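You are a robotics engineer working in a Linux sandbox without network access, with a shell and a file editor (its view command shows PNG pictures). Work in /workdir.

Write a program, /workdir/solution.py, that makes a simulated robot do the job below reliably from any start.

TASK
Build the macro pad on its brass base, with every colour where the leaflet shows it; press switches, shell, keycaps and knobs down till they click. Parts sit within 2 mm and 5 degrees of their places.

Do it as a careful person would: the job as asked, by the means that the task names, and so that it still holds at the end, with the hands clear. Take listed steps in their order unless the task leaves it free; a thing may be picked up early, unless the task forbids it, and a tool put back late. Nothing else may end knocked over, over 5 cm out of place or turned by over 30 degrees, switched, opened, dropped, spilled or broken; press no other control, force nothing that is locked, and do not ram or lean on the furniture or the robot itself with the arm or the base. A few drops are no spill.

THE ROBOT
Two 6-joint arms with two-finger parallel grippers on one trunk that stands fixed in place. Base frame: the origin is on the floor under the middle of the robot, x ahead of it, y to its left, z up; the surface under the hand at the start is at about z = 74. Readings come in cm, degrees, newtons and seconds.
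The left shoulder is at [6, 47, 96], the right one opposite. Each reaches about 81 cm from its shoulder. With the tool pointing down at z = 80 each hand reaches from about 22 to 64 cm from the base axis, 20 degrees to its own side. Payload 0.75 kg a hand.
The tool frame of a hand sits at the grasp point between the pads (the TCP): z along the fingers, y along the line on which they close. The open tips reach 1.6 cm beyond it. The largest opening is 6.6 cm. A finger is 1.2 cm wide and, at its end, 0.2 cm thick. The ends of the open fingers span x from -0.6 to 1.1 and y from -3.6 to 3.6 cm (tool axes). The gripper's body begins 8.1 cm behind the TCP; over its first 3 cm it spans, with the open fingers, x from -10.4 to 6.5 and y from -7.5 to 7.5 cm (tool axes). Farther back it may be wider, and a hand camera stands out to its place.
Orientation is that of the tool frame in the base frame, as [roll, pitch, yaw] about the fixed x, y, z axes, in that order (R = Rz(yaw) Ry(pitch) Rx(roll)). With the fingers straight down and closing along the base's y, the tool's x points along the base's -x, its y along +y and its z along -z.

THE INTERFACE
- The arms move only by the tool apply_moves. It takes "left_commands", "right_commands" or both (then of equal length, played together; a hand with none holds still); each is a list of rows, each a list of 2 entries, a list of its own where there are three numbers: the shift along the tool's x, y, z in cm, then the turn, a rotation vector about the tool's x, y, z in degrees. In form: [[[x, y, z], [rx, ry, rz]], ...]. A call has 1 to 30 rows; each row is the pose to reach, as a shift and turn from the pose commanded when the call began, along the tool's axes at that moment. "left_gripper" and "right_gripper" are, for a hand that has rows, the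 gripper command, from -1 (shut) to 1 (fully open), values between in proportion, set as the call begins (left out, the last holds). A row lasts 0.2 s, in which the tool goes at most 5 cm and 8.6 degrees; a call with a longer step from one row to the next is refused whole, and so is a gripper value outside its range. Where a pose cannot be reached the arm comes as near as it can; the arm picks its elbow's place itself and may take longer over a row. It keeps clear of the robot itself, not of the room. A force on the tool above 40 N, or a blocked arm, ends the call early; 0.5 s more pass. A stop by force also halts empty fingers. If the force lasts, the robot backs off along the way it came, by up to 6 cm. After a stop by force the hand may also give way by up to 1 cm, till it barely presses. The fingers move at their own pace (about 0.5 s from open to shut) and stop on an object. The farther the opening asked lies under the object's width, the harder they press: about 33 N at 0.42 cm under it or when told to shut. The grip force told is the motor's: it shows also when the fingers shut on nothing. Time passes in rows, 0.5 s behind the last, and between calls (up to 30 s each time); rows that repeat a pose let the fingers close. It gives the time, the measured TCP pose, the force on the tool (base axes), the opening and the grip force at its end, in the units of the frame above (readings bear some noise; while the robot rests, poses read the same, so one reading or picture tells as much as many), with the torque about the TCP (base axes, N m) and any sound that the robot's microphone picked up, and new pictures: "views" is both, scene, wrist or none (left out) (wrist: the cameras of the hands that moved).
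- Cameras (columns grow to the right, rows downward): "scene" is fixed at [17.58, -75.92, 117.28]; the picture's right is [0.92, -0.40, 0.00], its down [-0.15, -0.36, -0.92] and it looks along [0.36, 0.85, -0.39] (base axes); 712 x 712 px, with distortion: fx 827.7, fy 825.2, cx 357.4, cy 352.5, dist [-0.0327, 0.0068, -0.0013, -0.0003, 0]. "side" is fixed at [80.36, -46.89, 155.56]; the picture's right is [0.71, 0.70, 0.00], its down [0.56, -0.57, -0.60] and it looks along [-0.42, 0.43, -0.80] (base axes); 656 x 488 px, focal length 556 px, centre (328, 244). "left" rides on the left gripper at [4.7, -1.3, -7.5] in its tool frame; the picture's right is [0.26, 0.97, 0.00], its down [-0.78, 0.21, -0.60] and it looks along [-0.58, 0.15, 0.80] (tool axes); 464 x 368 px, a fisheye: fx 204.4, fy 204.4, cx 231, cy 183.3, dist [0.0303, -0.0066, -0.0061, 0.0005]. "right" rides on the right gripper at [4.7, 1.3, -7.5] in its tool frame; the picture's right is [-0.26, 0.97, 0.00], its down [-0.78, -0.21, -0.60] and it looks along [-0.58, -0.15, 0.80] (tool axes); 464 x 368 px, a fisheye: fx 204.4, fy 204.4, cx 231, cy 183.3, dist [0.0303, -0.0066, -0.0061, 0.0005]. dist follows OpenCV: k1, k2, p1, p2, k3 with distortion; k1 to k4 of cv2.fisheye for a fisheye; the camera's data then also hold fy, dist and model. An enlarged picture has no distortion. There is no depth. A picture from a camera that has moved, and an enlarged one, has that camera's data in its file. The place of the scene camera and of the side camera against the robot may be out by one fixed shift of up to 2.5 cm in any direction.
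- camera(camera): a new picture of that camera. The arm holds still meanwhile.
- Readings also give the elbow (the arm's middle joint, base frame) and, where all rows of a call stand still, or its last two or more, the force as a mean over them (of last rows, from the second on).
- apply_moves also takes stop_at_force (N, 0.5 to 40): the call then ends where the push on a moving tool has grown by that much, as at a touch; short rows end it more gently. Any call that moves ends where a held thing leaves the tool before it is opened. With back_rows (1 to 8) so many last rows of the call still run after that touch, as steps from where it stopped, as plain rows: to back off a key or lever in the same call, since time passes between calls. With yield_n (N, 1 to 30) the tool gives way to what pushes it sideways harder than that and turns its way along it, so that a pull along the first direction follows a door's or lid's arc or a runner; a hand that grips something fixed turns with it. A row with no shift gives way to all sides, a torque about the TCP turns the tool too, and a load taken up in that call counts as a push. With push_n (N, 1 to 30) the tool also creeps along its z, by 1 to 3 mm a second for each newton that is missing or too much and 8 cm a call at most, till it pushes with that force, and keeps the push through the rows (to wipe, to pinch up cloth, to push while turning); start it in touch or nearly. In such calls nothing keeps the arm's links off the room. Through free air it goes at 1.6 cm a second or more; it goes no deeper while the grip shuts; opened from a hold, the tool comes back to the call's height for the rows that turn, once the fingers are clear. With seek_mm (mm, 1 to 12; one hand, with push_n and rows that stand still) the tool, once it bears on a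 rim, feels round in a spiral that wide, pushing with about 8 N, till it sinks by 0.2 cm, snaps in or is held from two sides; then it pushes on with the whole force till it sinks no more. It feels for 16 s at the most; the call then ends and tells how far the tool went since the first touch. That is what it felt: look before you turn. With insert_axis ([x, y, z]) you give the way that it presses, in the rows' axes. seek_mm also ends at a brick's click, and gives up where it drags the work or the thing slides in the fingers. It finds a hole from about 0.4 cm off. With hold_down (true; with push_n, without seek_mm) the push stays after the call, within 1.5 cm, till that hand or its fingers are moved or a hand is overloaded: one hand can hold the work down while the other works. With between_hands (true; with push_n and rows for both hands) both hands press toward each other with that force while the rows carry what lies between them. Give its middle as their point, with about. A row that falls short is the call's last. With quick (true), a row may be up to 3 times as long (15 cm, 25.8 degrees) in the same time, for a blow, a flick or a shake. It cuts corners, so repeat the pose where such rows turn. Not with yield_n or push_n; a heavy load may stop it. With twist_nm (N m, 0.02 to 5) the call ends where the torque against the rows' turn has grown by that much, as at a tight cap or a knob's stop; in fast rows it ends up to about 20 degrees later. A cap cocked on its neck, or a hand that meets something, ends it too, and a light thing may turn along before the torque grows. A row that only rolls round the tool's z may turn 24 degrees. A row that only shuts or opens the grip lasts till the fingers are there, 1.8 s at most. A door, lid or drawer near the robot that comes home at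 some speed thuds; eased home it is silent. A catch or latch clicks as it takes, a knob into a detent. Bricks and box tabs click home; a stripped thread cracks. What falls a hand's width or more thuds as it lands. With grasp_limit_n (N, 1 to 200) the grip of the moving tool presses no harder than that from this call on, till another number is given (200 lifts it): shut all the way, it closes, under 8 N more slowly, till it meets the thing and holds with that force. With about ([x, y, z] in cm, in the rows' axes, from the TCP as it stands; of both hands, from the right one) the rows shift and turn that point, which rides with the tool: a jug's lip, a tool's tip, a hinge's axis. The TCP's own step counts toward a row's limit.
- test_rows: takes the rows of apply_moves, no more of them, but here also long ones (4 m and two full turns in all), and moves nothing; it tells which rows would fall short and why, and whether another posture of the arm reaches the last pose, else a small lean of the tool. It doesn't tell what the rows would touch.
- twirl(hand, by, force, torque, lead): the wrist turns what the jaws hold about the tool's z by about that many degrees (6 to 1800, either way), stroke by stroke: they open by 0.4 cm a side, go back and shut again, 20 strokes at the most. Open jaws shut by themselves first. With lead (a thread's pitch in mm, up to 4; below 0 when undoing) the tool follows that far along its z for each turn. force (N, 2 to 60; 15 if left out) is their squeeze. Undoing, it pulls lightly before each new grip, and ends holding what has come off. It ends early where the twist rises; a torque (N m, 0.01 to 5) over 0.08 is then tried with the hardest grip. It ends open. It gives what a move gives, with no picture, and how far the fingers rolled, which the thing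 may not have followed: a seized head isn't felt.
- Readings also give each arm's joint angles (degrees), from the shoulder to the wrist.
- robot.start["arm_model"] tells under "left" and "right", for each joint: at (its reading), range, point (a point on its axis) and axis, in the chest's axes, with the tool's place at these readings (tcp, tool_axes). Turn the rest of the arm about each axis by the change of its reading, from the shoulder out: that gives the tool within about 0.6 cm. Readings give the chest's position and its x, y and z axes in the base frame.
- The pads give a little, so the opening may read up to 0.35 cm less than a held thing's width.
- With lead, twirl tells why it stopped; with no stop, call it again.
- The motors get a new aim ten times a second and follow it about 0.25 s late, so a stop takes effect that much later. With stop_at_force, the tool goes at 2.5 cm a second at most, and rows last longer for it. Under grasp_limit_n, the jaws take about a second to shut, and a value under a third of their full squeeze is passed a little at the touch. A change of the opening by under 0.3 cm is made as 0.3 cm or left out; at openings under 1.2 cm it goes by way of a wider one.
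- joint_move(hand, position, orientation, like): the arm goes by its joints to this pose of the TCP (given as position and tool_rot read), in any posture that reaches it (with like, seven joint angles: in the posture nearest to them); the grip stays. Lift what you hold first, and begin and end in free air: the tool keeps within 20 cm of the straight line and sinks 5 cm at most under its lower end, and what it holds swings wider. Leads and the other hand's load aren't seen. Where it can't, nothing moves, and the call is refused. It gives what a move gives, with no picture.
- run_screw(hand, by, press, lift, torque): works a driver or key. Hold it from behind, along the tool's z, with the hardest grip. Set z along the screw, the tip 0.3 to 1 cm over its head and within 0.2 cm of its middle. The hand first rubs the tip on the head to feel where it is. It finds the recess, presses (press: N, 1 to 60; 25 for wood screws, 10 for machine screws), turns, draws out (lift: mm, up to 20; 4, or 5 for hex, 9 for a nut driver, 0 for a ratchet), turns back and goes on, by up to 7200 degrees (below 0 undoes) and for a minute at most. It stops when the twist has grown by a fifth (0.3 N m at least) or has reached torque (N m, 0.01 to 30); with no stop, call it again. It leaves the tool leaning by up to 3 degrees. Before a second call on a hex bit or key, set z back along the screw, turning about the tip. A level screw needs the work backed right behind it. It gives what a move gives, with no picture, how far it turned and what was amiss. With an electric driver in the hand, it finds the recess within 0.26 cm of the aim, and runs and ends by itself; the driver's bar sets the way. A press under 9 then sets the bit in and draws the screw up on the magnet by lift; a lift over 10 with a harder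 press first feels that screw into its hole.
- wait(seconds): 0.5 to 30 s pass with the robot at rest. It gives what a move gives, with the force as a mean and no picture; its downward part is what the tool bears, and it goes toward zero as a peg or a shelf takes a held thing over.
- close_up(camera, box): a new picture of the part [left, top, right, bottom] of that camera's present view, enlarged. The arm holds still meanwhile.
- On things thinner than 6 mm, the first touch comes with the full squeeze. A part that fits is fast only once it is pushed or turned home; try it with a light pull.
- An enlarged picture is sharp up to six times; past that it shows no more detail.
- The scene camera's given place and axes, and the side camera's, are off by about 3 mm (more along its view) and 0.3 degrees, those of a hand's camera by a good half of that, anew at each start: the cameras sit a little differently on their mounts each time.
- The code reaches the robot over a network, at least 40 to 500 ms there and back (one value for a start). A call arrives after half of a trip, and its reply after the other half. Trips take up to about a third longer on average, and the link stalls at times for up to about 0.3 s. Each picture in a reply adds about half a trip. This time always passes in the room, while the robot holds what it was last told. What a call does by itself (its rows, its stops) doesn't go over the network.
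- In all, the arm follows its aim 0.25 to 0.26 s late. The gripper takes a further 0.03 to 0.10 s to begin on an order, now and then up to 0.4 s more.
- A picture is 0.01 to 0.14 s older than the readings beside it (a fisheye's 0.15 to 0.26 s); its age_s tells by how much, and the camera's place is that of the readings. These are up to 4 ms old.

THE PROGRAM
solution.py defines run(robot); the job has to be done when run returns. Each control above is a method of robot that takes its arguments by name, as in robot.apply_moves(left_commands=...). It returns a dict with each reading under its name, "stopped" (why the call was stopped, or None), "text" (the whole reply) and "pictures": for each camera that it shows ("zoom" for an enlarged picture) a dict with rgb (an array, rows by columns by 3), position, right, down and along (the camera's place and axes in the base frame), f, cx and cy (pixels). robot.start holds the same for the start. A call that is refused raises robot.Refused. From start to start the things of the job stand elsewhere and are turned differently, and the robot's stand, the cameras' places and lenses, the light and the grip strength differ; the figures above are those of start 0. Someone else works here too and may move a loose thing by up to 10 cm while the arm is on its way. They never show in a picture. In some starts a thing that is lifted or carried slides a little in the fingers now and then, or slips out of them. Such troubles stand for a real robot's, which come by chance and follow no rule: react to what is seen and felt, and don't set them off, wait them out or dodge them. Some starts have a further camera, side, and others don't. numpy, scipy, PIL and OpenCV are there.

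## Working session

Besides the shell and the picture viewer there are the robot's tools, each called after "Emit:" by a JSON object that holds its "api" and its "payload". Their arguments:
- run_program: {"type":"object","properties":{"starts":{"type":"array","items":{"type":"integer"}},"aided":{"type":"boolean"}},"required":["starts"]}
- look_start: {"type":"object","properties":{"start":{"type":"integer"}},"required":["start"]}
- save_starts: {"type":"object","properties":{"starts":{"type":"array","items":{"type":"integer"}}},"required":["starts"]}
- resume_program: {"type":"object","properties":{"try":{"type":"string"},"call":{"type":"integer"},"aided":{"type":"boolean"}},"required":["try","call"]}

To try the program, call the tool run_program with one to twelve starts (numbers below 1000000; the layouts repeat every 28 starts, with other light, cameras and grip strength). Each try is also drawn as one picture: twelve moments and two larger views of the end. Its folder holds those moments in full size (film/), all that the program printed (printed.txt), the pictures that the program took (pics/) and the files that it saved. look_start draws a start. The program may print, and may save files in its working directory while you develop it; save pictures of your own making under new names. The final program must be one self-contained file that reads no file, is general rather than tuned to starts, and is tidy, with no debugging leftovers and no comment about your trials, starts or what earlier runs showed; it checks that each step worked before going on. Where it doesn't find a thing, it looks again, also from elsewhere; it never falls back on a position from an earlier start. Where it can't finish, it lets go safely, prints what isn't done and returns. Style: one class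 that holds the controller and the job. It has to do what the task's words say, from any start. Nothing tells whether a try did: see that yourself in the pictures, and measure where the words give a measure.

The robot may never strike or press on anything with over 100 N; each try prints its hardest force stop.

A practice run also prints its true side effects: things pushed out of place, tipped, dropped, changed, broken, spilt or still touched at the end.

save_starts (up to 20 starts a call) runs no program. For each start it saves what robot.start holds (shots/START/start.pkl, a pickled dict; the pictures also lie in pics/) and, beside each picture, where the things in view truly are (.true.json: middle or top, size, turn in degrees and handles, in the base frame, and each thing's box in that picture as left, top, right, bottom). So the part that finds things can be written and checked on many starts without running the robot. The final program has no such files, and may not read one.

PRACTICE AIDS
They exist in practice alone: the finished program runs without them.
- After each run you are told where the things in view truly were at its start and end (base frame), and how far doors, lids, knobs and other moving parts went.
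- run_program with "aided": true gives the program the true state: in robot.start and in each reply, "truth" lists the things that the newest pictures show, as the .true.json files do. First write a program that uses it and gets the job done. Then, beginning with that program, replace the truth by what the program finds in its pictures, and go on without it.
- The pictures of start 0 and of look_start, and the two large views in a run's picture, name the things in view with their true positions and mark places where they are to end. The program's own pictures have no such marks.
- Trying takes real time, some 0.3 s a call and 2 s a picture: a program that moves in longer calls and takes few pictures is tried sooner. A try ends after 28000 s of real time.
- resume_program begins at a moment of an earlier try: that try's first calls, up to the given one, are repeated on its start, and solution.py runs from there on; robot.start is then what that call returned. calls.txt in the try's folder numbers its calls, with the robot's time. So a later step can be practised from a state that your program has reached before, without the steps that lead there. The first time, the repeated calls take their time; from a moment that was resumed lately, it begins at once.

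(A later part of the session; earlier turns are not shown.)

Emit:
{"api": "run_program", "payload": {"starts": [224,225,231,236,237,243,244,247,248,249,250,251], "aided": true}}

```text
start 224: the program ran to its end; ended at 1501 s after 993 calls; force stops 0; side effects: none; picture: runs/043_start224/film.png
truly, at the start (base frame, cm): green pad board middle [55.0, 26.5, 76.4], turned -90.0 degrees; silver pad plate middle [63.1, 26.5, 75.4], turned -90.0 degrees; cream pad shell middle [43.0, 28.6, 76.2], turned 95.0 degrees; teal pad switch middle [55.8, -31.2, 75.8], turned -90.0 degrees; orange pad switch middle [55.8, -18.6, 75.8], turned -90.0 degrees; purple pad switch middle [55.8, -35.4, 75.8], turned -90.0 degrees; pink pad switch middle [55.8, -22.8, 75.8], turned -90.0 degrees; white pad switch middle [55.8, -27.0, 75.8], turned -90.0 degrees; red pad keycap middle [50.8, -22.6, 75.0], turned -90.0 degrees; yellow pad keycap middle [50.8, -35.8, 75.0], turned -90.0 degrees; green pad keycap middle [50.8, -27.0, 75.0], turned -90.0 degrees; blue pad keycap middle [50.8, -18.2, 75.0], turned -90.0 degrees; grey pad keycap middle [50.8, -31.4, 75.0], turned -90.0 degrees; gold pad knob middle [45.8, -30.5, 75.1], turned -90.0 degrees; silver pad knob middle [45.8, -23.5, 75.1], turned -90.0 degrees; black key parts tray middle [50.8, -27.0, 74.7], turned -90.0 degrees
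truly, at the end (base frame, cm): green pad board middle [48.3, 0.0, 76.7], turned -99.0 degrees; silver pad plate middle [48.3, 0.0, 76.0], turned -99.0 degrees; cream pad shell middle [48.3, 0.0, 75.9], turned -99.0 degrees; teal pad switch middle [49.3, 6.3, 76.3], turned -99.0 degrees; orange pad switch middle [49.0, 4.4, 76.3], turned -99.0 degrees; purple pad switch middle [48.7, 2.6, 76.3], turned -99.0 degrees; pink pad switch middle [48.4, 0.7, 76.3], turned -99.0 degrees; white pad switch middle [48.1, -1.2, 76.3], turned -99.0 degrees; red pad keycap middle [49.3, 6.3, 77.3], turned -99.0 degrees; yellow pad keycap middle [49.0, 4.4, 77.3], turned -99.0 degrees; green pad keycap middle [48.7, 2.6, 77.3], turned -99.0 degrees; blue pad keycap middle [48.4, 0.7, 77.3], turned -99.0 degrees; grey pad keycap middle [48.1, -1.2, 77.3], turned -99.0 degrees; gold pad knob middle [47.6, -3.9, 77.6], turned -97.0 degrees; silver pad knob middle [47.2, -6.6, 77.6], turned -98.0 degrees; black key parts tray middle [50.3, -27.1, 74.7], turned -90.0 degrees
The macro pad is built.

start 225: the program ran to its end; ended at 1795 s after 1207 calls; force stops 0; side effects: none; picture: runs/043_start225/film.png
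truly, at the start (base frame, cm): green pad board middle [56.6, 17.2, 76.5], turned -91.0 degrees; silver pad plate middle [63.1, 26.5, 75.4], turned -90.0 degrees; cream pad shell middle [43.3, 26.4, 76.1], turned 10.0 degrees; teal pad switch middle [56.5, -30.7, 75.8], turned -90.0 degrees; orange pad switch middle [56.5, -18.1, 75.8], turned -90.0 degrees; purple pad switch middle [56.5, -34.9, 75.8], turned -90.0 degrees; pink pad switch middle [56.5, -22.3, 75.8], turned -90.0 degrees; white pad switch middle [56.5, -26.5, 75.8], turned -90.0 degrees; red pad keycap middle [51.5, -22.1, 75.0], turned -90.0 degrees; yellow pad keycap middle [51.5, -35.3, 75.0], turned -90.0 degrees; green pad keycap middle [51.5, -26.5, 75.0], turned -90.0 degrees; blue pad keycap middle [51.5, -17.7, 75.0], turned -90.0 degrees; grey pad keycap middle [51.5, -30.9, 75.0], turned -90.0 degrees; gold pad knob middle [46.5, -30.0, 75.1], turned -90.0 degrees; silver pad knob middle [46.5, -23.0, 75.1], turned -90.0 degrees; brass pad base middle [49.0, 0.0, 75.1], turned -90.0 degrees
truly, at the end (base frame, cm): green pad board middle [48.9, -0.6, 76.7], turned -93.0 degrees; silver pad plate middle [48.9, -0.6, 76.0], turned -93.0 degrees; cream pad shell middle [48.9, -0.5, 75.9], turned -93.0 degrees; teal pad switch middle [49.2, 5.8, 76.3], turned -93.0 degrees; orange pad switch middle [49.1, 3.9, 76.3], turned -93.0 degrees; purple pad switch middle [49.0, 2.0, 76.3], turned -93.0 degrees; pink pad switch middle [48.9, 0.1, 76.3], turned -93.0 degrees; white pad switch middle [48.8, -1.8, 76.3], turned -93.0 degrees; red pad keycap middle [49.2, 5.8, 77.3], turned -93.0 degrees; yellow pad keycap middle [49.1, 3.9, 77.3], turned -93.0 degrees; green pad keycap middle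 [49.0, 2.0, 77.3], turned -93.0 degrees; blue pad keycap middle [48.9, 0.1, 77.3], turned -93.0 degrees; grey pad keycap middle [48.8, -1.8, 77.3], turned -93.0 degrees; gold pad knob middle [48.7, -4.5, 77.6], turned -92.0 degrees; silver pad knob middle [48.5, -7.3, 77.6], turned -92.0 degrees; black key parts tray middle [51.5, -26.8, 74.7], turned -90.0 degrees
Try 1: the silver plate was gripped too low or askew.
Try 1: the white switch doesn't slide into its place.
Try 1: the grey keycap doesn't slide into its place.
The macro pad is built.

start 231: the program ran to its end; ended at 1502 s after 1033 calls; force stops 0; side effects: none; picture: runs/043_start231/film.png
truly, at the start (base frame, cm): green pad board middle [55.6, 41.6, 76.4], turned -86.0 degrees; silver pad plate middle [63.1, 36.5, 75.4], turned -90.0 degrees; cream pad shell middle [46.5, 30.8, 76.0], turned 97.0 degrees; teal pad switch middle [55.5, -22.4, 75.8], turned -94.0 degrees; orange pad switch middle [56.3, -9.9, 75.8], turned -94.0 degrees; purple pad switch middle [55.2, -26.6, 75.8], turned -94.0 degrees; pink pad switch middle [56.0, -14.1, 75.8], turned -94.0 degrees; white pad switch middle [55.8, -18.2, 75.8], turned -94.0 degrees; red pad keycap middle [51.1, -13.5, 75.0], turned -94.0 degrees; yellow pad keycap middle [50.2, -26.7, 75.0], turned -94.0 degrees; green pad keycap middle [50.8, -17.9, 75.0], turned -94.0 degrees; blue pad keycap middle [51.3, -9.1, 75.0], turned -94.0 degrees; grey pad keycap middle [50.5, -22.3, 75.0], turned -94.0 degrees; gold pad knob middle [45.6, -21.1, 75.1], turned -94.0 degrees; silver pad knob middle [46.0, -14.1, 75.1], turned -94.0 degrees; brass pad base middle [49.0, 10.0, 75.1], turned -90.0 degrees
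truly, at the end (base frame, cm): green pad board middle [48.8, 10.1, 76.7], turned -91.0 degrees; silver pad plate middle [48.8, 10.1, 76.0], turned -91.0 degrees; cream pad shell middle [48.8, 10.1, 75.9], turned -91.0 degrees; teal pad switch middle [48.9, 16.5, 76.3], turned -92.0 degrees; orange pad switch middle [48.8, 14.6, 76.3], turned -90.0 degrees; purple pad switch middle [48.8, 12.6, 76.3], turned -91.0 degrees; pink pad switch middle [48.8, 10.7, 76.3], turned -91.0 degrees; white pad switch middle [48.7, 8.8, 76.3], turned -91.0 degrees; red pad keycap middle [48.9, 16.5, 77.3], turned -91.0 degrees; yellow pad keycap middle [48.8, 14.6, 77.3], turned -91.0 degrees; green pad keycap middle [48.8, 12.6, 77.3], turned -91.0 degrees; blue pad keycap middle [48.8, 10.7, 77.3], turned -91.0 degrees; grey pad keycap middle [48.7, 8.8, 77.3], turned -91.0 degrees; gold pad knob middle [48.7, 6.2, 77.6], turned -91.0 degrees; silver pad knob middle [48.7, 3.4, 77.6], turned -91.0 degrees; black case parts tray middle [55.1, 36.7, 74.7], turned -90.0 degrees
Try 1: the purple switch doesn't slide into its place.
The macro pad is built.

start 236: the program ran to its end; ended at 1917 s after 1203 calls; force stops 3, the hardest at 40 N; side effects: none; picture: runs/043_start236/film.png
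truly, at the start (base frame, cm): green pad board middle [55.0, 41.5, 76.4], turned -90.0 degrees; silver pad plate middle [63.1, 41.5, 75.4], turned -90.0 degrees; cream pad shell middle [46.8, 39.2, 76.0], turned 91.0 degrees; teal pad switch middle [56.5, -15.7, 75.8], turned -90.0 degrees; orange pad switch middle [56.5, -3.1, 75.8], turned -90.0 degrees; purple pad switch middle [56.5, -19.9, 75.8], turned -90.0 degrees; pink pad switch middle [56.5, -7.3, 75.8], turned -90.0 degrees; white pad switch middle [56.5, -11.5, 75.8], turned -90.0 degrees; red pad keycap middle [51.5, -7.1, 75.0], turned -90.0 degrees; yellow pad keycap middle [51.5, -20.3, 75.0], turned -90.0 degrees; green pad keycap middle [51.5, -11.5, 75.0], turned -90.0 degrees; blue pad keycap middle [51.5, -2.7, 75.0], turned -90.0 degrees; grey pad keycap middle [51.5, -15.9, 75.0], turned -90.0 degrees; gold pad knob middle [46.5, -15.0, 75.1], turned -90.0 degrees; silver pad knob middle [46.5, -8.0, 75.1], turned -90.0 degrees; black key parts tray middle [51.5, -11.5, 74.7], turned -90.0 degrees
truly, at the end (base frame, cm): green pad board middle [42.2, 13.2, 76.7], turned -64.0 degrees; silver pad plate middle [42.2, 13.2, 76.0], turned -64.0 degrees; cream pad shell middle [42.2, 13.2, 75.9], turned -64.0 degrees; teal pad switch middle [39.4, 19.0, 76.3], turned -64.0 degrees; orange pad switch middle [40.3, 17.3, 76.3], turned -64.0 degrees; purple pad switch middle [41.1, 15.5, 76.3], turned -64.0 degrees; pink pad switch middle [41.9, 13.8, 76.3], turned -64.0 degrees; white pad switch middle [42.7, 12.1, 76.3], turned -64.0 degrees; red pad keycap middle [39.4, 19.0, 77.3], turned -65.0 degrees; yellow pad keycap middle [40.3, 17.3, 77.3], turned -65.0 degrees; green pad keycap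 middle [41.1, 15.5, 77.3], turned -64.0 degrees; blue pad keycap middle [41.9, 13.8, 77.3], turned -65.0 degrees; grey pad keycap middle [42.7, 12.1, 77.3], turned -65.0 degrees; gold pad knob middle [43.9, 9.7, 77.6], turned -46.0 degrees; silver pad knob middle [45.1, 7.2, 77.6], turned -62.0 degrees; brass pad base middle [42.2, 13.2, 75.1], turned -64.0 degrees
Try 1: the orange switch doesn't lie in its place.
Try 2: the orange switch doesn't sit in the fingers as it should.
Try 1: the cream shell isn't where it was.
Try 1: stopped in row 17 (left hand): the force on the tool passed its limit at 40 N (the readings are from after the stop); the commanded pose is now the measured one.
Try 2: the brass base isn't where it was.
Try 3: stopped in row 6 (left hand): the force on the tool passed its limit at 40 N (the readings are from after the stop); the commanded pose is now the measured one.
Try 4: the brass base isn't where it was.
Try 5: stopped in row 6 (left hand): the force on the tool passed its limit at 40 N (the readings are from after the stop); the commanded pose is now the measured one.
Try 6: the brass base isn't where it was.
Not done: putting the brass base back.

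start 237: the program ran to its end; ended at 1770 s after 920 calls; force stops 0; side effects: none; picture: runs/043_start237/film.png
truly, at the start (base frame, cm): green pad board middle [55.0, 21.5, 76.4], turned -90.0 degrees; silver pad plate middle [63.1, 21.5, 75.4], turned -90.0 degrees; cream pad shell middle [46.9, 21.5, 76.0], turned -90.0 degrees; teal pad switch middle [56.5, -35.7, 75.8], turned -90.0 degrees; orange pad switch middle [56.5, -23.1, 75.8], turned -90.0 degrees; purple pad switch middle [56.5, -39.9, 75.8], turned -90.0 degrees; pink pad switch middle [56.5, -27.3, 75.8], turned -90.0 degrees; white pad switch middle [56.5, -31.5, 75.8], turned -90.0 degrees; red pad keycap middle [51.5, -27.1, 75.0], turned -90.0 degrees; yellow pad keycap middle [51.5, -40.3, 75.0], turned -90.0 degrees; green pad keycap middle [51.5, -31.5, 75.0], turned -90.0 degrees; blue pad keycap middle [51.5, -22.7, 75.0], turned -90.0 degrees; grey pad keycap middle [51.5, -35.9, 75.0], turned -90.0 degrees; gold pad knob middle [46.5, -35.0, 75.1], turned -90.0 degrees; silver pad knob middle [46.5, -28.0, 75.1], turned -90.0 degrees; brass pad base middle [49.0, -5.0, 75.1], turned -90.0 degrees
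truly, at the end (base frame, cm): green pad board middle [48.2, -4.5, 76.7], turned -84.0 degrees; silver pad plate middle [48.2, -4.5, 76.0], turned -84.0 degrees; cream pad shell middle [48.2, -4.5, 75.9], turned -84.0 degrees; teal pad switch middle [47.4, 1.8, 76.3], turned -83.0 degrees; orange pad switch middle [47.7, 0.0, 76.3], turned -84.0 degrees; purple pad switch middle [47.9, -1.9, 76.3], turned -84.0 degrees; pink pad switch middle [48.1, -3.8, 76.3], turned -84.0 degrees; white pad switch middle [48.3, -5.7, 76.3], turned -174.0 degrees; red pad keycap middle [47.4, 1.8, 77.3], turned -84.0 degrees; yellow pad keycap middle [47.7, 0.0, 77.3], turned -84.0 degrees; green pad keycap middle [47.9, -1.9, 77.3], turned -84.0 degrees; blue pad keycap middle [48.1, -3.8, 77.3], turned -84.0 degrees; grey pad keycap middle [48.3, -5.7, 77.3], turned -84.0 degrees; gold pad knob middle [48.6, -8.4, 77.6], turned -145.0 degrees; silver pad knob middle [48.9, -11.2, 77.6], turned -85.0 degrees; black key parts tray middle [50.8, -31.6, 74.7], turned -90.0 degrees
The macro pad is built.

start 243: the program ran to its end; ended at 1792 s after 1092 calls; force stops 0; side effects: none; picture: runs/043_start243/film.png
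truly, at the start (base frame, cm): green pad board middle [59.5, 27.9, 76.4], turned -90.0 degrees; silver pad plate middle [67.6, 27.9, 75.4], turned -90.0 degrees; cream pad shell middle [47.9, 27.3, 76.2], turned -105.0 degrees; teal pad switch middle [61.5, -30.7, 75.8], turned -90.0 degrees; orange pad switch middle [61.5, -18.1, 75.8], turned -90.0 degrees; purple pad switch middle [61.5, -34.9, 75.8], turned -90.0 degrees; pink pad switch middle [61.5, -22.3, 75.8], turned -90.0 degrees; white pad switch middle [61.5, -26.5, 75.8], turned -90.0 degrees; red pad keycap middle [56.5, -22.1, 75.0], turned -90.0 degrees; yellow pad keycap middle [56.5, -35.3, 75.0], turned -90.0 degrees; green pad keycap middle [56.5, -26.5, 75.0], turned -90.0 degrees; blue pad keycap middle [56.5, -17.7, 75.0], turned -90.0 degrees; grey pad keycap middle [56.5, -30.9, 75.0], turned -90.0 degrees; gold pad knob middle [51.5, -30.0, 75.1], turned -90.0 degrees; silver pad knob middle [51.5, -23.0, 75.1], turned -90.0 degrees; brass pad base middle [54.0, 0.0, 75.1], turned -90.0 degrees
truly, at the end (base frame, cm): green pad board middle [53.1, -0.8, 76.7], turned -95.0 degrees; silver pad plate middle [53.1, -0.8, 76.0], turned -95.0 degrees; cream pad shell middle [53.1, -0.7, 75.9], turned -95.0 degrees; teal pad switch middle [53.6, 5.6, 76.3], turned -95.0 degrees; orange pad switch middle [53.5, 3.7, 76.3], turned -95.0 degrees; purple pad switch middle [53.3, 1.8, 76.3], turned -95.0 degrees; pink pad switch middle [53.1, -0.1, 76.3], turned -95.0 degrees; white pad switch middle [53.0, -2.0, 76.3], turned -95.0 degrees; red pad keycap middle [53.6, 5.6, 77.3], turned -95.0 degrees; yellow pad keycap middle [53.5, 3.7, 77.3], turned -95.0 degrees; green pad keycap middle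 [53.3, 1.8, 77.3], turned -95.0 degrees; blue pad keycap middle [53.1, -0.1, 77.3], turned -95.0 degrees; grey pad keycap middle [53.0, -2.0, 77.3], turned -95.0 degrees; gold pad knob middle [52.8, -4.7, 77.6], turned -94.0 degrees; silver pad knob middle [52.6, -7.5, 77.6], turned -94.0 degrees; black key parts tray middle [56.6, -26.4, 74.7], turned -91.0 degrees
The macro pad is built.

start 244: the program ran to its end; ended at 1992 s after 1080 calls; force stops 0; side effects: none; picture: runs/043_start244/film.png
truly, at the start (base frame, cm): green pad board middle [55.0, 31.5, 76.4], turned -90.0 degrees; silver pad plate middle [63.1, 31.5, 75.4], turned -90.0 degrees; cream pad shell middle [45.8, 27.3, 76.2], turned -69.0 degrees; teal pad switch middle [56.5, -25.7, 75.8], turned -90.0 degrees; orange pad switch middle [56.5, -13.1, 75.8], turned -90.0 degrees; purple pad switch middle [56.5, -29.9, 75.8], turned -90.0 degrees; pink pad switch middle [56.5, -17.3, 75.8], turned -90.0 degrees; white pad switch middle [56.5, -21.5, 75.8], turned -90.0 degrees; red pad keycap middle [51.5, -17.1, 75.0], turned -90.0 degrees; yellow pad keycap middle [51.5, -30.3, 75.0], turned -90.0 degrees; green pad keycap middle [51.5, -21.5, 75.0], turned -90.0 degrees; blue pad keycap middle [51.5, -12.7, 75.0], turned -90.0 degrees; grey pad keycap middle [51.5, -25.9, 75.0], turned -90.0 degrees; gold pad knob middle [46.5, -25.0, 75.1], turned -90.0 degrees; silver pad knob middle [46.5, -18.0, 75.1], turned -90.0 degrees; brass pad base middle [49.0, 5.0, 75.1], turned -90.0 degrees
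truly, at the end (base frame, cm): green pad board middle [48.7, 4.7, 76.7], turned -96.0 degrees; silver pad plate middle [48.7, 4.6, 76.0], turned -96.0 degrees; cream pad shell middle [48.8, 4.7, 75.9], turned -96.0 degrees; teal pad switch middle [49.4, 11.0, 76.3], turned -96.0 degrees; orange pad switch middle [49.2, 9.1, 76.3], turned -96.0 degrees; purple pad switch middle [49.0, 7.2, 76.3], turned -96.0 degrees; pink pad switch middle [48.8, 5.3, 76.3], turned -96.0 degrees; white pad switch middle [48.6, 3.4, 76.3], turned -96.0 degrees; red pad keycap middle [20.1, -0.3, 74.9], turned 94.0 degrees; yellow pad keycap middle [51.0, -30.4, 75.0], turned -91.0 degrees; green pad keycap middle [51.1, -21.6, 75.0], turned -91.0 degrees; blue pad keycap middle [51.2, -12.8, 75.0], turned -91.0 degrees; grey pad keycap middle [51.1, -26.0, 75.0], turned -92.0 degrees; gold pad knob middle [46.1, -25.0, 75.1], turned -91.0 degrees; silver pad knob middle [46.2, -18.0, 75.1], turned -91.0 degrees; black key parts tray middle [51.2, -21.6, 74.7], turned -91.0 degrees
Try 1: the cream shell isn't where it was.
Try 1: stopped in row 4 (right hand): the held thing left the tool; the commanded pose is now the measured one.
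Try 2: the red keycap is nowhere to be seen.
Try 3: the red keycap is nowhere to be seen.
Try 4: the red keycap is nowhere to be seen.
Try 5: the red keycap is nowhere to be seen.
Try 6: the red keycap is nowhere to be seen.
Not done: fitting the red keycap, fitting the yellow keycap, fitting the green keycap, fitting the blue keycap, fitting the grey keycap, fitting the gold knob, fitting the silver knob.

start 247: the program ran to its end; ended at 1627 s after 970 calls; force stops 0; side effects: none; picture: runs/043_start247/film.png
truly, at the start (base frame, cm): green pad board middle [55.0, 36.5, 76.4], turned -90.0 degrees; silver pad plate middle [63.1, 36.5, 75.4], turned -90.0 degrees; cream pad shell middle [45.7, 31.2, 76.0], turned 92.0 degrees; teal pad switch middle [56.5, -20.7, 75.8], turned -90.0 degrees; orange pad switch middle [56.5, -8.1, 75.8], turned -90.0 degrees; purple pad switch middle [56.5, -24.9, 75.8], turned -90.0 degrees; pink pad switch middle [56.5, -12.3, 75.8], turned -90.0 degrees; white pad switch middle [56.5, -16.5, 75.8], turned -90.0 degrees; red pad keycap middle [51.5, -12.1, 75.0], turned -90.0 degrees; yellow pad keycap middle [51.5, -25.3, 75.0], turned -90.0 degrees; green pad keycap middle [51.5, -16.5, 75.0], turned -90.0 degrees; blue pad keycap middle [51.5, -7.7, 75.0], turned -90.0 degrees; grey pad keycap middle [51.5, -20.9, 75.0], turned -90.0 degrees; gold pad knob middle [46.5, -20.0, 75.1], turned -90.0 degrees; silver pad knob middle [46.5, -13.0, 75.1], turned -90.0 degrees; brass pad base middle [49.0, 10.0, 75.1], turned -90.0 degrees
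truly, at the end (base frame, cm): green pad board middle [48.7, 9.7, 76.7], turned -95.0 degrees; silver pad plate middle [48.7, 9.7, 76.0], turned -95.0 degrees; cream pad shell middle [48.7, 9.7, 75.9], turned -95.0 degrees; teal pad switch middle [49.3, 16.0, 76.3], turned -95.0 degrees; orange pad switch middle [49.1, 14.1, 76.3], turned -95.0 degrees; purple pad switch middle [48.9, 12.3, 76.3], turned -95.0 degrees; pink pad switch middle [48.8, 10.4, 76.3], turned -95.0 degrees; white pad switch middle [48.6, 8.5, 76.3], turned -95.0 degrees; red pad keycap middle [49.3, 16.0, 77.3], turned -95.0 degrees; yellow pad keycap middle [49.1, 14.1, 77.3], turned -95.0 degrees; green pad keycap middle [48.9, 12.3, 77.3], turned -95.0 degrees; blue pad keycap middle [48.8, 10.4, 77.3], turned -95.0 degrees; grey pad keycap middle [48.6, 8.5, 77.3], turned -95.0 degrees; gold pad knob middle [48.4, 5.8, 77.6], turned -96.0 degrees; silver pad knob middle [48.1, 3.0, 77.6], turned -97.0 degrees; black case parts tray middle [55.0, 36.7, 74.7], turned -90.0 degrees
Try 1: stopped in row 16 (right hand): the held thing left the tool; the commanded pose is now the measured one.
The macro pad is built.

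start 248: the program ran to its end; ended at 1826 s after 1226 calls; force stops 0; side effects: none; picture: runs/043_start248/film.png
truly, at the start (base frame, cm): green pad board middle [50.4, 45.8, 76.6], turned -179.0 degrees; silver pad plate middle [63.1, 36.5, 75.4], turned -90.0 degrees; cream pad shell middle [44.5, 32.8, 76.2], turned -92.0 degrees; teal pad switch middle [55.8, -21.9, 75.8], turned -91.0 degrees; orange pad switch middle [56.1, -9.3, 75.8], turned -91.0 degrees; purple pad switch middle [55.7, -26.1, 75.8], turned -91.0 degrees; pink pad switch middle [56.0, -13.5, 75.8], turned -91.0 degrees; white pad switch middle [55.9, -17.7, 75.8], turned -91.0 degrees; red pad keycap middle [51.0, -13.2, 75.0], turned -91.0 degrees; yellow pad keycap middle [50.7, -26.4, 75.0], turned -91.0 degrees; green pad keycap middle [50.9, -17.6, 75.0], turned -91.0 degrees; blue pad keycap middle [51.1, -8.8, 75.0], turned -91.0 degrees; grey pad keycap middle [50.8, -22.0, 75.0], turned -91.0 degrees; gold pad knob middle [45.8, -20.9, 75.1], turned -91.0 degrees; silver pad knob middle [46.0, -13.9, 75.1], turned -91.0 degrees; black key parts tray middle [50.9, -17.6, 74.7], turned -91.0 degrees
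truly, at the end (base frame, cm): green pad board middle [48.7, 9.5, 76.7], turned -91.0 degrees; silver pad plate middle [48.7, 9.5, 76.0], turned -91.0 degrees; cream pad shell middle [48.8, 9.6, 75.9], turned -91.0 degrees; teal pad switch middle [48.8, 15.9, 76.3], turned -1.0 degrees; orange pad switch middle [48.8, 14.0, 76.3], turned -91.0 degrees; purple pad switch middle [48.8, 12.1, 76.3], turned -91.0 degrees; pink pad switch middle [48.7, 10.2, 76.3], turned -91.0 degrees; white pad switch middle [48.7, 8.3, 76.3], turned -91.0 degrees; red pad keycap middle [48.8, 15.9, 77.3], turned -91.0 degrees; yellow pad keycap middle [48.8, 14.0, 77.3], turned -92.0 degrees; green pad keycap middle [48.8, 12.1, 77.3], turned -91.0 degrees; blue pad keycap middle [48.7, 10.2, 77.3], turned -92.0 degrees; grey pad keycap middle [48.7, 8.3, 77.3], turned -92.0 degrees; gold pad knob middle [48.6, 5.6, 77.6], turned -94.0 degrees; silver pad knob middle [48.6, 2.8, 77.6], turned -94.0 degrees; black case parts tray middle [55.1, 36.1, 74.7], turned -90.0 degrees
Try 1: the teal switch doesn't lie in its place.
Try 2: the teal switch doesn't slide into its place.
The macro pad is built.

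start 249: the program ran to its end; ended at 1554 s after 1012 calls; force stops 0; side effects: none; picture: runs/043_start249/film.png
truly, at the start (base frame, cm): green pad board middle [56.1, 27.9, 76.4], turned -101.0 degrees; silver pad plate middle [63.1, 26.5, 75.4], turned -90.0 degrees; cream pad shell middle [47.5, 21.9, 76.0], turned 88.0 degrees; teal pad switch middle [55.6, -32.1, 75.8], turned -95.0 degrees; orange pad switch middle [56.7, -19.6, 75.8], turned -95.0 degrees; purple pad switch middle [55.2, -36.3, 75.8], turned -95.0 degrees; pink pad switch middle [56.3, -23.8, 75.8], turned -95.0 degrees; white pad switch middle [55.9, -28.0, 75.8], turned -95.0 degrees; red pad keycap middle [51.3, -23.1, 75.0], turned -95.0 degrees; yellow pad keycap middle [50.2, -36.3, 75.0], turned -95.0 degrees; green pad keycap middle [50.9, -27.5, 75.0], turned -95.0 degrees; blue pad keycap middle [51.7, -18.7, 75.0], turned -95.0 degrees; grey pad keycap middle [50.6, -31.9, 75.0], turned -95.0 degrees; gold pad knob middle [45.7, -30.6, 75.1], turned -95.0 degrees; silver pad knob middle [46.3, -23.6, 75.1], turned -95.0 degrees; black key parts tray middle [50.9, -27.5, 74.7], turned -95.0 degrees
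truly, at the end (base frame, cm): green pad board middle [49.5, -0.3, 76.7], turned -89.0 degrees; silver pad plate middle [49.5, -0.3, 76.0], turned -89.0 degrees; cream pad shell middle [49.5, -0.3, 75.9], turned -89.0 degrees; teal pad switch middle [49.4, 6.1, 76.3], turned -89.0 degrees; orange pad switch middle [49.4, 4.2, 76.3], turned -89.0 degrees; purple pad switch middle [49.5, 2.3, 76.3], turned -89.0 degrees; pink pad switch middle [49.5, 0.4, 76.3], turned -89.0 degrees; white pad switch middle [49.5, -1.5, 76.3], turned -89.0 degrees; red pad keycap middle [49.4, 6.1, 77.3], turned -90.0 degrees; yellow pad keycap middle [49.4, 4.2, 77.3], turned -90.0 degrees; green pad keycap middle [49.5, 2.3, 77.3], turned -90.0 degrees; blue pad keycap middle [49.5, 0.4, 77.3], turned -90.0 degrees; grey pad keycap middle [49.5, -1.5, 77.3], turned -90.0 degrees; gold pad knob middle [49.5, -4.2, 77.6], turned -101.0 degrees; silver pad knob middle [49.6, -7.0, 77.6], turned -96.0 degrees; black key parts tray middle [50.7, -27.6, 74.7], turned -95.0 degrees
The macro pad is built.

start 250: the program ran to its end; ended at 1766 s after 1028 calls; force stops 0; side effects: none; picture: runs/043_start250/film.png
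truly, at the start (base frame, cm): green pad board middle [57.2, 26.2, 76.4], turned 87.0 degrees; silver pad plate middle [63.1, 21.5, 75.4], turned -90.0 degrees; cream pad shell middle [46.9, 21.5, 76.0], turned -90.0 degrees; teal pad switch middle [56.0, -37.4, 75.8], turned -92.0 degrees; orange pad switch middle [56.3, -24.8, 75.8], turned -92.0 degrees; purple pad switch middle [55.9, -41.6, 75.8], turned -92.0 degrees; pink pad switch middle [56.2, -29.0, 75.8], turned -92.0 degrees; white pad switch middle [56.1, -33.2, 75.8], turned -92.0 degrees; red pad keycap middle [51.2, -28.7, 75.0], turned -92.0 degrees; yellow pad keycap middle [50.9, -41.9, 75.0], turned -92.0 degrees; green pad keycap middle [51.1, -33.1, 75.0], turned -92.0 degrees; blue pad keycap middle [51.4, -24.3, 75.0], turned -92.0 degrees; grey pad keycap middle [51.0, -37.5, 75.0], turned -92.0 degrees; gold pad knob middle [46.0, -36.4, 75.1], turned -92.0 degrees; silver pad knob middle [46.2, -29.4, 75.1], turned -92.0 degrees; brass pad base middle [49.0, -5.0, 75.1], turned -90.0 degrees
truly, at the end (base frame, cm): green pad board middle [48.6, -4.9, 76.7], turned -87.0 degrees; silver pad plate middle [48.6, -4.9, 76.0], turned -87.0 degrees; cream pad shell middle [48.7, -4.8, 75.9], turned -87.0 degrees; teal pad switch middle [48.3, 1.5, 76.3], turned -87.0 degrees; orange pad switch middle [48.4, -0.4, 76.3], turned -87.0 degrees; purple pad switch middle [48.5, -2.3, 76.3], turned -87.0 degrees; pink pad switch middle [48.6, -4.2, 76.3], turned -87.0 degrees; white pad switch middle [48.7, -6.1, 76.3], turned -87.0 degrees; red pad keycap middle [48.3, 1.5, 77.3], turned -88.0 degrees; yellow pad keycap middle [48.4, -0.4, 77.3], turned -87.0 degrees; green pad keycap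 middle [48.5, -2.3, 77.3], turned -87.0 degrees; blue pad keycap middle [48.6, -4.2, 77.3], turned -87.0 degrees; grey pad keycap middle [48.7, -6.1, 77.3], turned -87.0 degrees; gold pad knob middle [48.8, -8.8, 77.6], turned -87.0 degrees; silver pad knob middle [49.0, -11.6, 77.6], turned -88.0 degrees; black key parts tray middle [50.4, -33.1, 74.7], turned -92.0 degrees
The macro pad is built.

start 251: the program ran to its end; ended at 1183 s after 710 calls; force stops 0; side effects: none; picture: runs/043_start251/film.png
truly, at the start (base frame, cm): green pad board middle [60.0, 31.5, 76.4], turned -90.0 degrees; silver pad plate middle [68.1, 31.5, 75.4], turned -90.0 degrees; cream pad shell middle [47.9, 31.0, 76.2], turned 123.0 degrees; teal pad switch middle [61.6, -26.0, 75.8], turned -89.0 degrees; orange pad switch middle [61.3, -13.4, 75.8], turned -89.0 degrees; purple pad switch middle [61.7, -30.2, 75.8], turned -89.0 degrees; pink pad switch middle [61.4, -17.6, 75.8], turned -89.0 degrees; white pad switch middle [61.5, -21.8, 75.8], turned -89.0 degrees; red pad keycap middle [56.4, -17.5, 75.0], turned -89.0 degrees; yellow pad keycap middle [56.7, -30.7, 75.0], turned -89.0 degrees; green pad keycap middle [56.5, -21.9, 75.0], turned -89.0 degrees; blue pad keycap middle [56.3, -13.1, 75.0], turned -89.0 degrees; grey pad keycap middle [56.6, -26.3, 75.0], turned -89.0 degrees; gold pad knob middle [51.6, -25.5, 75.1], turned -89.0 degrees; silver pad knob middle [51.4, -18.5, 75.1], turned -89.0 degrees; black key parts tray middle [56.5, -21.9, 74.7], turned -89.0 degrees
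truly, at the end (base frame, cm): green pad board middle [53.6, 4.9, 76.7], turned -92.0 degrees; silver pad plate middle [53.6, 4.9, 76.0], turned -92.0 degrees; cream pad shell middle [48.0, 31.0, 76.2], turned 122.0 degrees; teal pad switch middle [53.8, 11.3, 76.6], turned -92.0 degrees; orange pad switch middle [61.1, -13.0, 75.8], turned -87.0 degrees; purple pad switch middle [61.8, -29.8, 75.8], turned -88.0 degrees; pink pad switch middle [61.3, -17.2, 75.8], turned -88.0 degrees; white pad switch middle [61.5, -21.4, 75.8], turned -88.0 degrees; red pad keycap middle [56.2, -17.2, 75.0], turned -88.0 degrees; yellow pad keycap middle [56.8, -30.4, 75.0], turned -88.0 degrees; green pad keycap middle [56.5, -21.6, 75.0], turned -87.0 degrees; blue pad keycap middle [56.2, -12.9, 75.0], turned -88.0 degrees; grey pad keycap middle [56.7, -26.0, 75.0], turned -88.0 degrees; gold pad knob middle [51.6, -25.3, 75.1], turned -88.0 degrees; silver pad knob middle [51.3, -18.3, 75.1], turned -87.0 degrees; black key parts tray middle [56.4, -21.6, 74.7], turned -88.0 degrees
Try 1: the teal switch doesn't lie in its place.
Try 2: the teal switch doesn't sit in the fingers as it should.
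Try 3: the teal switch doesn't lie in its place.
Try 4: the teal switch doesn't lie in its place.
Try 5: the teal switch doesn't slide into its place.
Try 6: the teal switch doesn't lie in its place.
Not done: fitting the teal switch, fitting the orange switch, fitting the purple switch, fitting the pink switch, fitting the white switch, fitting the cream shell, fitting the red keycap, fitting the yellow keycap, fitting the green keycap, fitting the blue keycap, fitting the grey keycap, fitting the gold knob, fitting the silver knob.
```

```bash
cd /workdir; grep -n "^==" runs/043_start251/log.txt | head -20 | cut -c1-60 | tr '\n' ';'; echo; n=$(grep "== assemble teal" runs/043_start251/log.txt | sed -n 1p | sed -E 's/.*call ([0-9]+).*/\1/');  grep -E "lower .*0.5, 0.16|stir|SITS|TROUBLE|MOVED.*(teal|plate)|^==|measure(_grip)? teal|hold" runs/043_start251/log.txt | sed -n '/assemble teal/,$p' | sed 's/  */ /g' | cut -c1-150 | head -90
```

```text
53:== assemble green board: call 47 t 67;114:== assemble silver plate: call 179 t 296;192:== assemble teal switch: call 276 t 444;287:== assemble teal switch: call 377 t 611;317:== assemble teal switch: call 413 t 686;355:== assemble teal switch: call 466 t 786;398:== assemble teal switch: call 520 t 866;436:== assemble teal switch: call 575 t 957;462:== put_back black case tray: call 608 t 1008;495:== put_back black key tray: call 644 t 1060;545:== put_back brass base: call 683 t 1115;
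== assemble teal switch: call 276 t 444
 [284] > seize right black key tray hold [ 0. -8.6 0.75 0. 0. 0. ] cost -0.75
 MOVED 296 teal pad switch [61.3, -25.9, 75.8] -89.0 -> [54.8, -32.1, 75.8] -87.0 tilt 0 [74.9, 76.7]
 [317] > seize right teal switch hold [0. 0. 0.38 0. 0. 0. ] cost -0.25
 [320] v104 measure teal switch [ 54.69 -32.27 75.35 -0.26 0.16 -87.19] d [ 0.29 -0.37 0.15 -0.47 0.01 -0.79] 0.59 e161 0.1s 
 [320] v105 measure teal switch [ 54.69 -32.27 75.35 -0.35 0.17 -87.28] d [ 0. -0. 0. -0.09 0. -0.09] 0.59 e161 0.5s 
 [326] v106 measure teal switch [ 54.63 -32.21 75.3 -0.41 0.1 -87.37] d [ 0. -0.01 0.01 -0.23 0.05 -0.07] 0.48 e121 0.1s 
 [334] v107 measure_grip teal switch [ 54.27 -32.19 77.53 -0.18 0.7 -86.82] d [ 0. 0.08 -0. 0.37 0.03 0.43] 0.44 e93 0.1s 
 [336] v108 measure_grip teal switch [ 28.39 3.19 78.67 -2.07 0.6 -89.9 ] d [-0. 0. -0.06 -1.2 0.4 0.36] 0.44 e95 0.1s 
 [343] v111 measure_grip teal switch [ 28.25 3.35 77.15 -2.02 0.87 -90.83] d [-0. -0. -0. -0.16 0.02 -0.1 ] 0.43 e86 0.1s 
 [364] lower 8 (0.15, 0.2, 0.5, 0.16) [ 0.14 -0.04 0.33 -2.17 0.86 -0.05] [-1.6 -3.4 6.4] 1.49
 [364] > stir right
 [366] v113 measure_grip teal switch [ 28.52 3.03 75.1 -4.96 1.51 -90.63] d [ 0.04 -0.22 -0.61 -2.77 0.68 0.2 ] 0.27 e10 0.2s NO
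 [366] v114 measure_grip teal switch [ 28.48 3.12 75.97 -15.61 1.75 -90.4 ] d [ -0. -0.13 0.26 -13.42 0.98 0.35] 0.49 e119 0.3s 
 [368] lower 2 (0.15, 0.2, 0.5, 0.16) [ 0.35 0.24 0.3 -11.17 4.93 -0.04] [-3.4 -9. 12.7] 1.49
 [374] v116 measure teal switch [ 28.5 2.7 76.16 -10.52 1.38 -90.51] d [-0.05 -0.63 0.14 0.67 -3.47 0.57] 0.27 e10 0.4s NO
 [374] v117 measure teal switch [ 28.43 2.88 76.25 13.04 0.46 -91.05] d [-0.08 0.18 0.09 23.55 -0.91 -0.55] 0.30 e25 0.8s NO
 SITS False [ 0. 0. -0.16 0. ] 22
 [374] TROUBLE in assemble: the teal switch doesn't lie in its place
== assemble teal switch: call 377 t 611
 [388] v120 measure teal switch [ 28.53 3.24 75.89 -22.04 0.19 -90.82] d [ 0.01 -0. 0.06 0.01 -0.24 0.14] 0.59 e165 0.1s 
 [388] v121 measure teal switch [ 28.53 3.24 75.9 -22.05 0.22 -90.77] d [-0. -0. 0.01 -0.01 0.05 0.03] 0.60 e164 0.6s 
 SITS False [ 0. 0. -0.16 0. ] 22
 [388] > seize right teal switch hold [ 0. 0. 0.38 0. 0. 90. ] cost 0.20
 [392] v122 measure teal switch [ 28.69 3.23 75.93 -22.52 -0.15 -90.93] d [ 0.16 -0.01 0.05 -0.46 -0.39 0.11] 0.46 e102 0.1s 
 [392] v123 measure teal switch [ 28.71 3.22 75.95 -23.01 -1.14 -91.15] d [ 0.02 -0.01 0.01 -0.48 -1.01 0.2 ] 0.46 e103 0.5s 
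 [396] v124 measure teal switch [ 28.64 3.24 75.91 -22.44 -0.01 -91.1 ] d [-0.02 0.01 0.02 -0.21 -0.19 -0.09] 0.44 e107 0.1s 
 [402] v125 measure_grip teal switch [28.65 3.28 78.85 -1.73 1.65 -0.58] d [ 0.06 -0.11 0.13 -0.92 1.82 0.25] 0.18 e-36 0.4s NO
 [402] v126 measure_grip teal switch [28.65 3.3 79.25 0.97 18. -4.81] d [ 0.06 -0.08 0.52 1.15 18.17 -4. ] 0.18 e-41 0.7s NO
 [402] TROUBLE in measure_grip: the teal switch doesn't sit in the fingers as it should
== assemble teal switch: call 413 t 686
 [419] > seize right teal switch hold [0. 0. 0.38 0. 0. 0. ] cost -0.22
 [422] v128 measure teal switch [ 54.46 -32.31 75.31 0.97 -0.8 -87.51] d [ 0.03 -0.1 -0.02 0.52 1.11 -0.06] 0.58 e149 0.2s 
 [422] v129 measure teal switch [ 54.46 -32.31 75.32 1.23 -0.47 -87.47] d [-0.01 0. 0.01 0.26 0.33 0.04] 0.58 e151 0.6s 
 [426] v130 measure teal switch [ 54.51 -32.35 75.33 0.47 -0.87 -87.46] d [ 0.02 -0.03 0.02 -0.15 0.32 -0.01] 0.47 e114 0.1s 
 [432] v131 measure_grip teal switch [ 54.24 -32.66 77.87 -2.62 -1.7 -87.34] d [-0.08 -0.02 -0.09 -2.61 -2.11 0.21] 0.42 e88 0.1s 
 [434] v132 measure_grip teal switch [ 28.39 3.13 78.77 -1.45 0.85 -90.59] d [-0.02 -0.03 0.03 -0.82 0.74 0.54] 0.45 e107 0.1s 
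 [442] v135 measure_grip teal switch [ 28.48 3.32 77.19 -1.75 0.74 -90.89] d [-0.01 -0.01 0.01 -0.32 0.18 -0.1 ] 0.43 e93 0.1s 
 [457] lower 7 (0.15, 0.2, 0.5, 0.16) [ 0.05 0.12 0.27 -1.62 0.86 0. ] [-0.2 -1.2 3. ] 1.46
 [463] v138 measure teal switch [ 28.52 3.46 75.96 -0.08 4.99 -89.89] d [-0. -0.06 -0.11 1.7 4.16 0.89] 0.37 e61 0.4s 
 [463] v139 measure teal switch [ 28.31 3.49 75.95 -0.49 20.3 -89.92] d [-0.21 0.03 -0.01 -0.42 15.32 -0.11] 0.49 e121 0.6s 
 SITS False [ 0. 0. -0.16 -90. ] 20
 [463] TROUBLE in assemble: the teal switch doesn't lie in its place
== assemble teal switch: call 466 t 786
 [472] v141 measure teal switch [ 28.31 3.48 75.91 -0.55 20.07 -90.03] d [ 0.01 -0.01 -0.05 -0.1 -0.26 -0.11] 0.50 e127 0.1s 
 [472] v142 measure teal switch [ 28.32 3.49 75.89 -0.59 19.71 -90.22] d [ 0.01 0.01 -0.02 -0.1 -0.37 -0.18] 0.50 e128 0.6s 
 SITS False [ 0. 0. -0.16 -90. ] 20
 [472] > seize right teal switch hold [0. 0. 0.38 0. 0. 0. ] cost 0.09
 [476] v143 measure teal switch [ 28.3 3.5 75.92 -0.53 20.23 -89.88] d [-0.01 0.01 -0. 0.05 0.12 0.12] 0.49 e116 0.1s 
 [476] v144 measure teal switch [ 28.3 3.5 75.93 -0.66 20.52 -89.83] d [-0. -0. 0. -0.11 0.28 0.05] 0.50 e117 0.6s 
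 [479] v145 measure teal switch [ 28.29 3.52 75.93 -0.55 20.09 -90.02] d [-0.02 0.02 0.01 -0.06 -0.1 -0.12] 0.50 e133 0.1s 
 [489] v146 measure_grip teal switch [ 28.63 3.35 78.63 -3.28 0.62 -90.2 ] d [ 0.05 0.09 -0.17 -2.02 0.63 0.27] 0.45 e100 0.1s 
 [492] v147 measure_grip teal switch [ 28.5 3.39 78.86 -0.3 0.23 -90.96] d [-0. 0.01 -0. 0.23 0.13 0.02] 0.47 e109 0.1s 
 [498] v150 measure_grip teal switch [ 28.47 3.46 76.87 -0.04 0.03 -90.68] d [ 0. 0.01 -0.01 0.26 -0.04 0.09] 0.44 e94 0.1s 
 [507] lower 5 (0.15, 0.2, 0.5, 0.16) [ 0.06 0. 0.39 -0.8 0.44 -0.16] [-1.5 -3.3 5.6] 1.46
 [507] > stir right
 [509] v152 measure_grip teal switch [ 28.5 3.28 76.05 -3.25 0.73 -90.65] d [-0.01 -0.04 0.1 -2.43 0.32 0.28] 0.42 e89 0.1s 
 [511] lower 2 (0.15, 0.2, 0.5, 0.16) [ 0.16 0.05 0.2 -2.02 1.03 -0.12] [1.7 2.4 5.3] 1.46
 [517] v154 measure teal switch [ 28.43 3.01 76.12 0.57 0.2 -90.7 ] d [-0.1 -0.4 0.24 2.6 -0.81 0.2 ] 0.32 e34 0.4s 
 [517] v155 measure teal switch [ 28.44 3.29 75.93 -22.01 0.6 -90.68] d [ 0.01 0.28 -0.19 -22.58 0.4 -0.01] 0.55 e136 0.6s 
 SITS False [ 0. 0. -0.16 -90. ] 22
 [517] TROUBLE in assemble: the teal switch doesn't lie in its place
== assemble teal switch: call 520 t 866
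 [526] v157 measure teal switch [ 28.43 3.27 75.91 -22.06 0.56 -90.59] d [-0.01 -0.02 -0.03 -0.06 -0.01 0.1 ] 0.58 e157 0.1s 
 [526] v158 measure teal switch [ 28.43 3.27 75.91 -22.13 0.63 -90.53] d [-0. -0. -0. -0.07 0.08 0.02] 0.57 e158 0.5s 
 SITS False [ 0. 0. -0.16 -90. ] 22
 [526] > seize right teal switch hold [ 0. 0. 0.38 0. 0. -90. ] cost 0.17
 [530] v159 measure teal switch [ 28.42 3.43 75.92 -21.91 0.25 -90.77] d [-0.02 0.14 -0. 0.13 -0.37 -0.03] 0.48 e107 0.1s 
 [530] v160 measure teal switch [ 28.42 3.44 75.94 -21.65 -0.23 -90.79] d [ 0. 0.01 0.02 0.26 -0.45 0.16] 0.48 e109 0.6s 
 [533] v161 measure teal switch [ 28.42 3.4 75.9 -21.93 0.28 -90.81] d [ 0.02 0. 0.02 0.08 -0.21 -0.01] 0.50 e128 0.1s 
 [540] v162 measure_grip teal switch [ 28.31 3.57 79.03 -4.44 4.86 -178.59] d [-0.01 0.02 0.11 -3.95 4.73 2.16] 0.41 e82 0.1s 
 [542] v163 measure_grip teal switch [ 28.46 3.36 78.91 -0.47 -4.51 -93.11] d [ 0.07 -0.01 0.02 -0.02 -4.72 -2.29] 0.49 e124 0.1s 
 [548] v166 measure_grip teal switch [ 28.32 3.5 77.2 0.96 -1.52 -91.14] d [ 0.01 -0.01 0.01 -0.52 -0.5 -0.24] 0.47 e104 0.1s 
 [569] lower 3 (0.15, 0.2, 0.5, 0.16) [ 0.06 -0.03 0.52 0.83 -0.26 -0.25] [-2.5 -3. 6.6] 1.46
 [569] > stir right
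 [571] v168 measure_grip teal switch [ 28.38 3.65 76.16 -1.29 0.45 -89.97] d [-0. -0. 0.04 -2.21 0.85 0.94] 0.48 e117 0.2s 
 [573] lower 2 (0.15, 0.2, 0.5, 0.16) [-0.04 0.15 0.49 -1.55 0.99 0.13] [-1.2 -0.3 5.3] 1.46
 [573] TROUBLE in insert: the teal switch doesn't slide into its place
== assemble teal switch: call 575 t 957
 [578] v169 measure_grip teal switch [ 28.33 3.44 78.89 -0.08 0.37 -90.51] d [ 0. 0.01 -0. 0.36 0.29 0.08] 0.50 e128 0.2s 
 [585] v172 measure_grip teal switch [ 28.43 3.53 77.35 -0.13 0.07 -90.46] d [-0. -0.01 0.02 -0.15 0.05 0.05] 0.50 e128 0.1s 
 [595] lower 5 (0.15, 0.2, 0.5, 0.16) [ 0.08 0.12 0.49 -0.21 0.19 -0.11] [-0.2 -0.4 8.2] 1.46
 [595] > stir right
 [597] v174 measure_grip teal switch [ 28.38 3.46 76.09 -4.57 3.79 -90.4 ] d [-0.02 -0.08 0.1 -4.14 3.43 0.24] 0.45 e107 0.2s 
 [599] lower 2 (0.15, 0.2, 0.5, 0.16) [ 0.08 0.09 0.36 -3.69 2.6 0.11] [1.2 0.4 9.4] 1.46
 [605] v176 measure teal switch [ 28.48 3.55 75.92 -0.4 7.45 -91.41] d [ 0.12 0.11 -0.14 3.32 4.74 -1.1 ] 0.32 e34 0.4s 
 [605] v177 measure teal switch [ 28.25 3.57 75.98 -0.09 24.33 -90.74] d [-0.24 0.02 0.07 0.49 16.88 0.52] 0.47 e108 0.6s 
 SITS False [ 0. -0.11 -0.16 0. ] 24
 [605] TROUBLE in assemble: the teal switch doesn't lie in its place
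== put_back black case tray: call 608 t 1008
```

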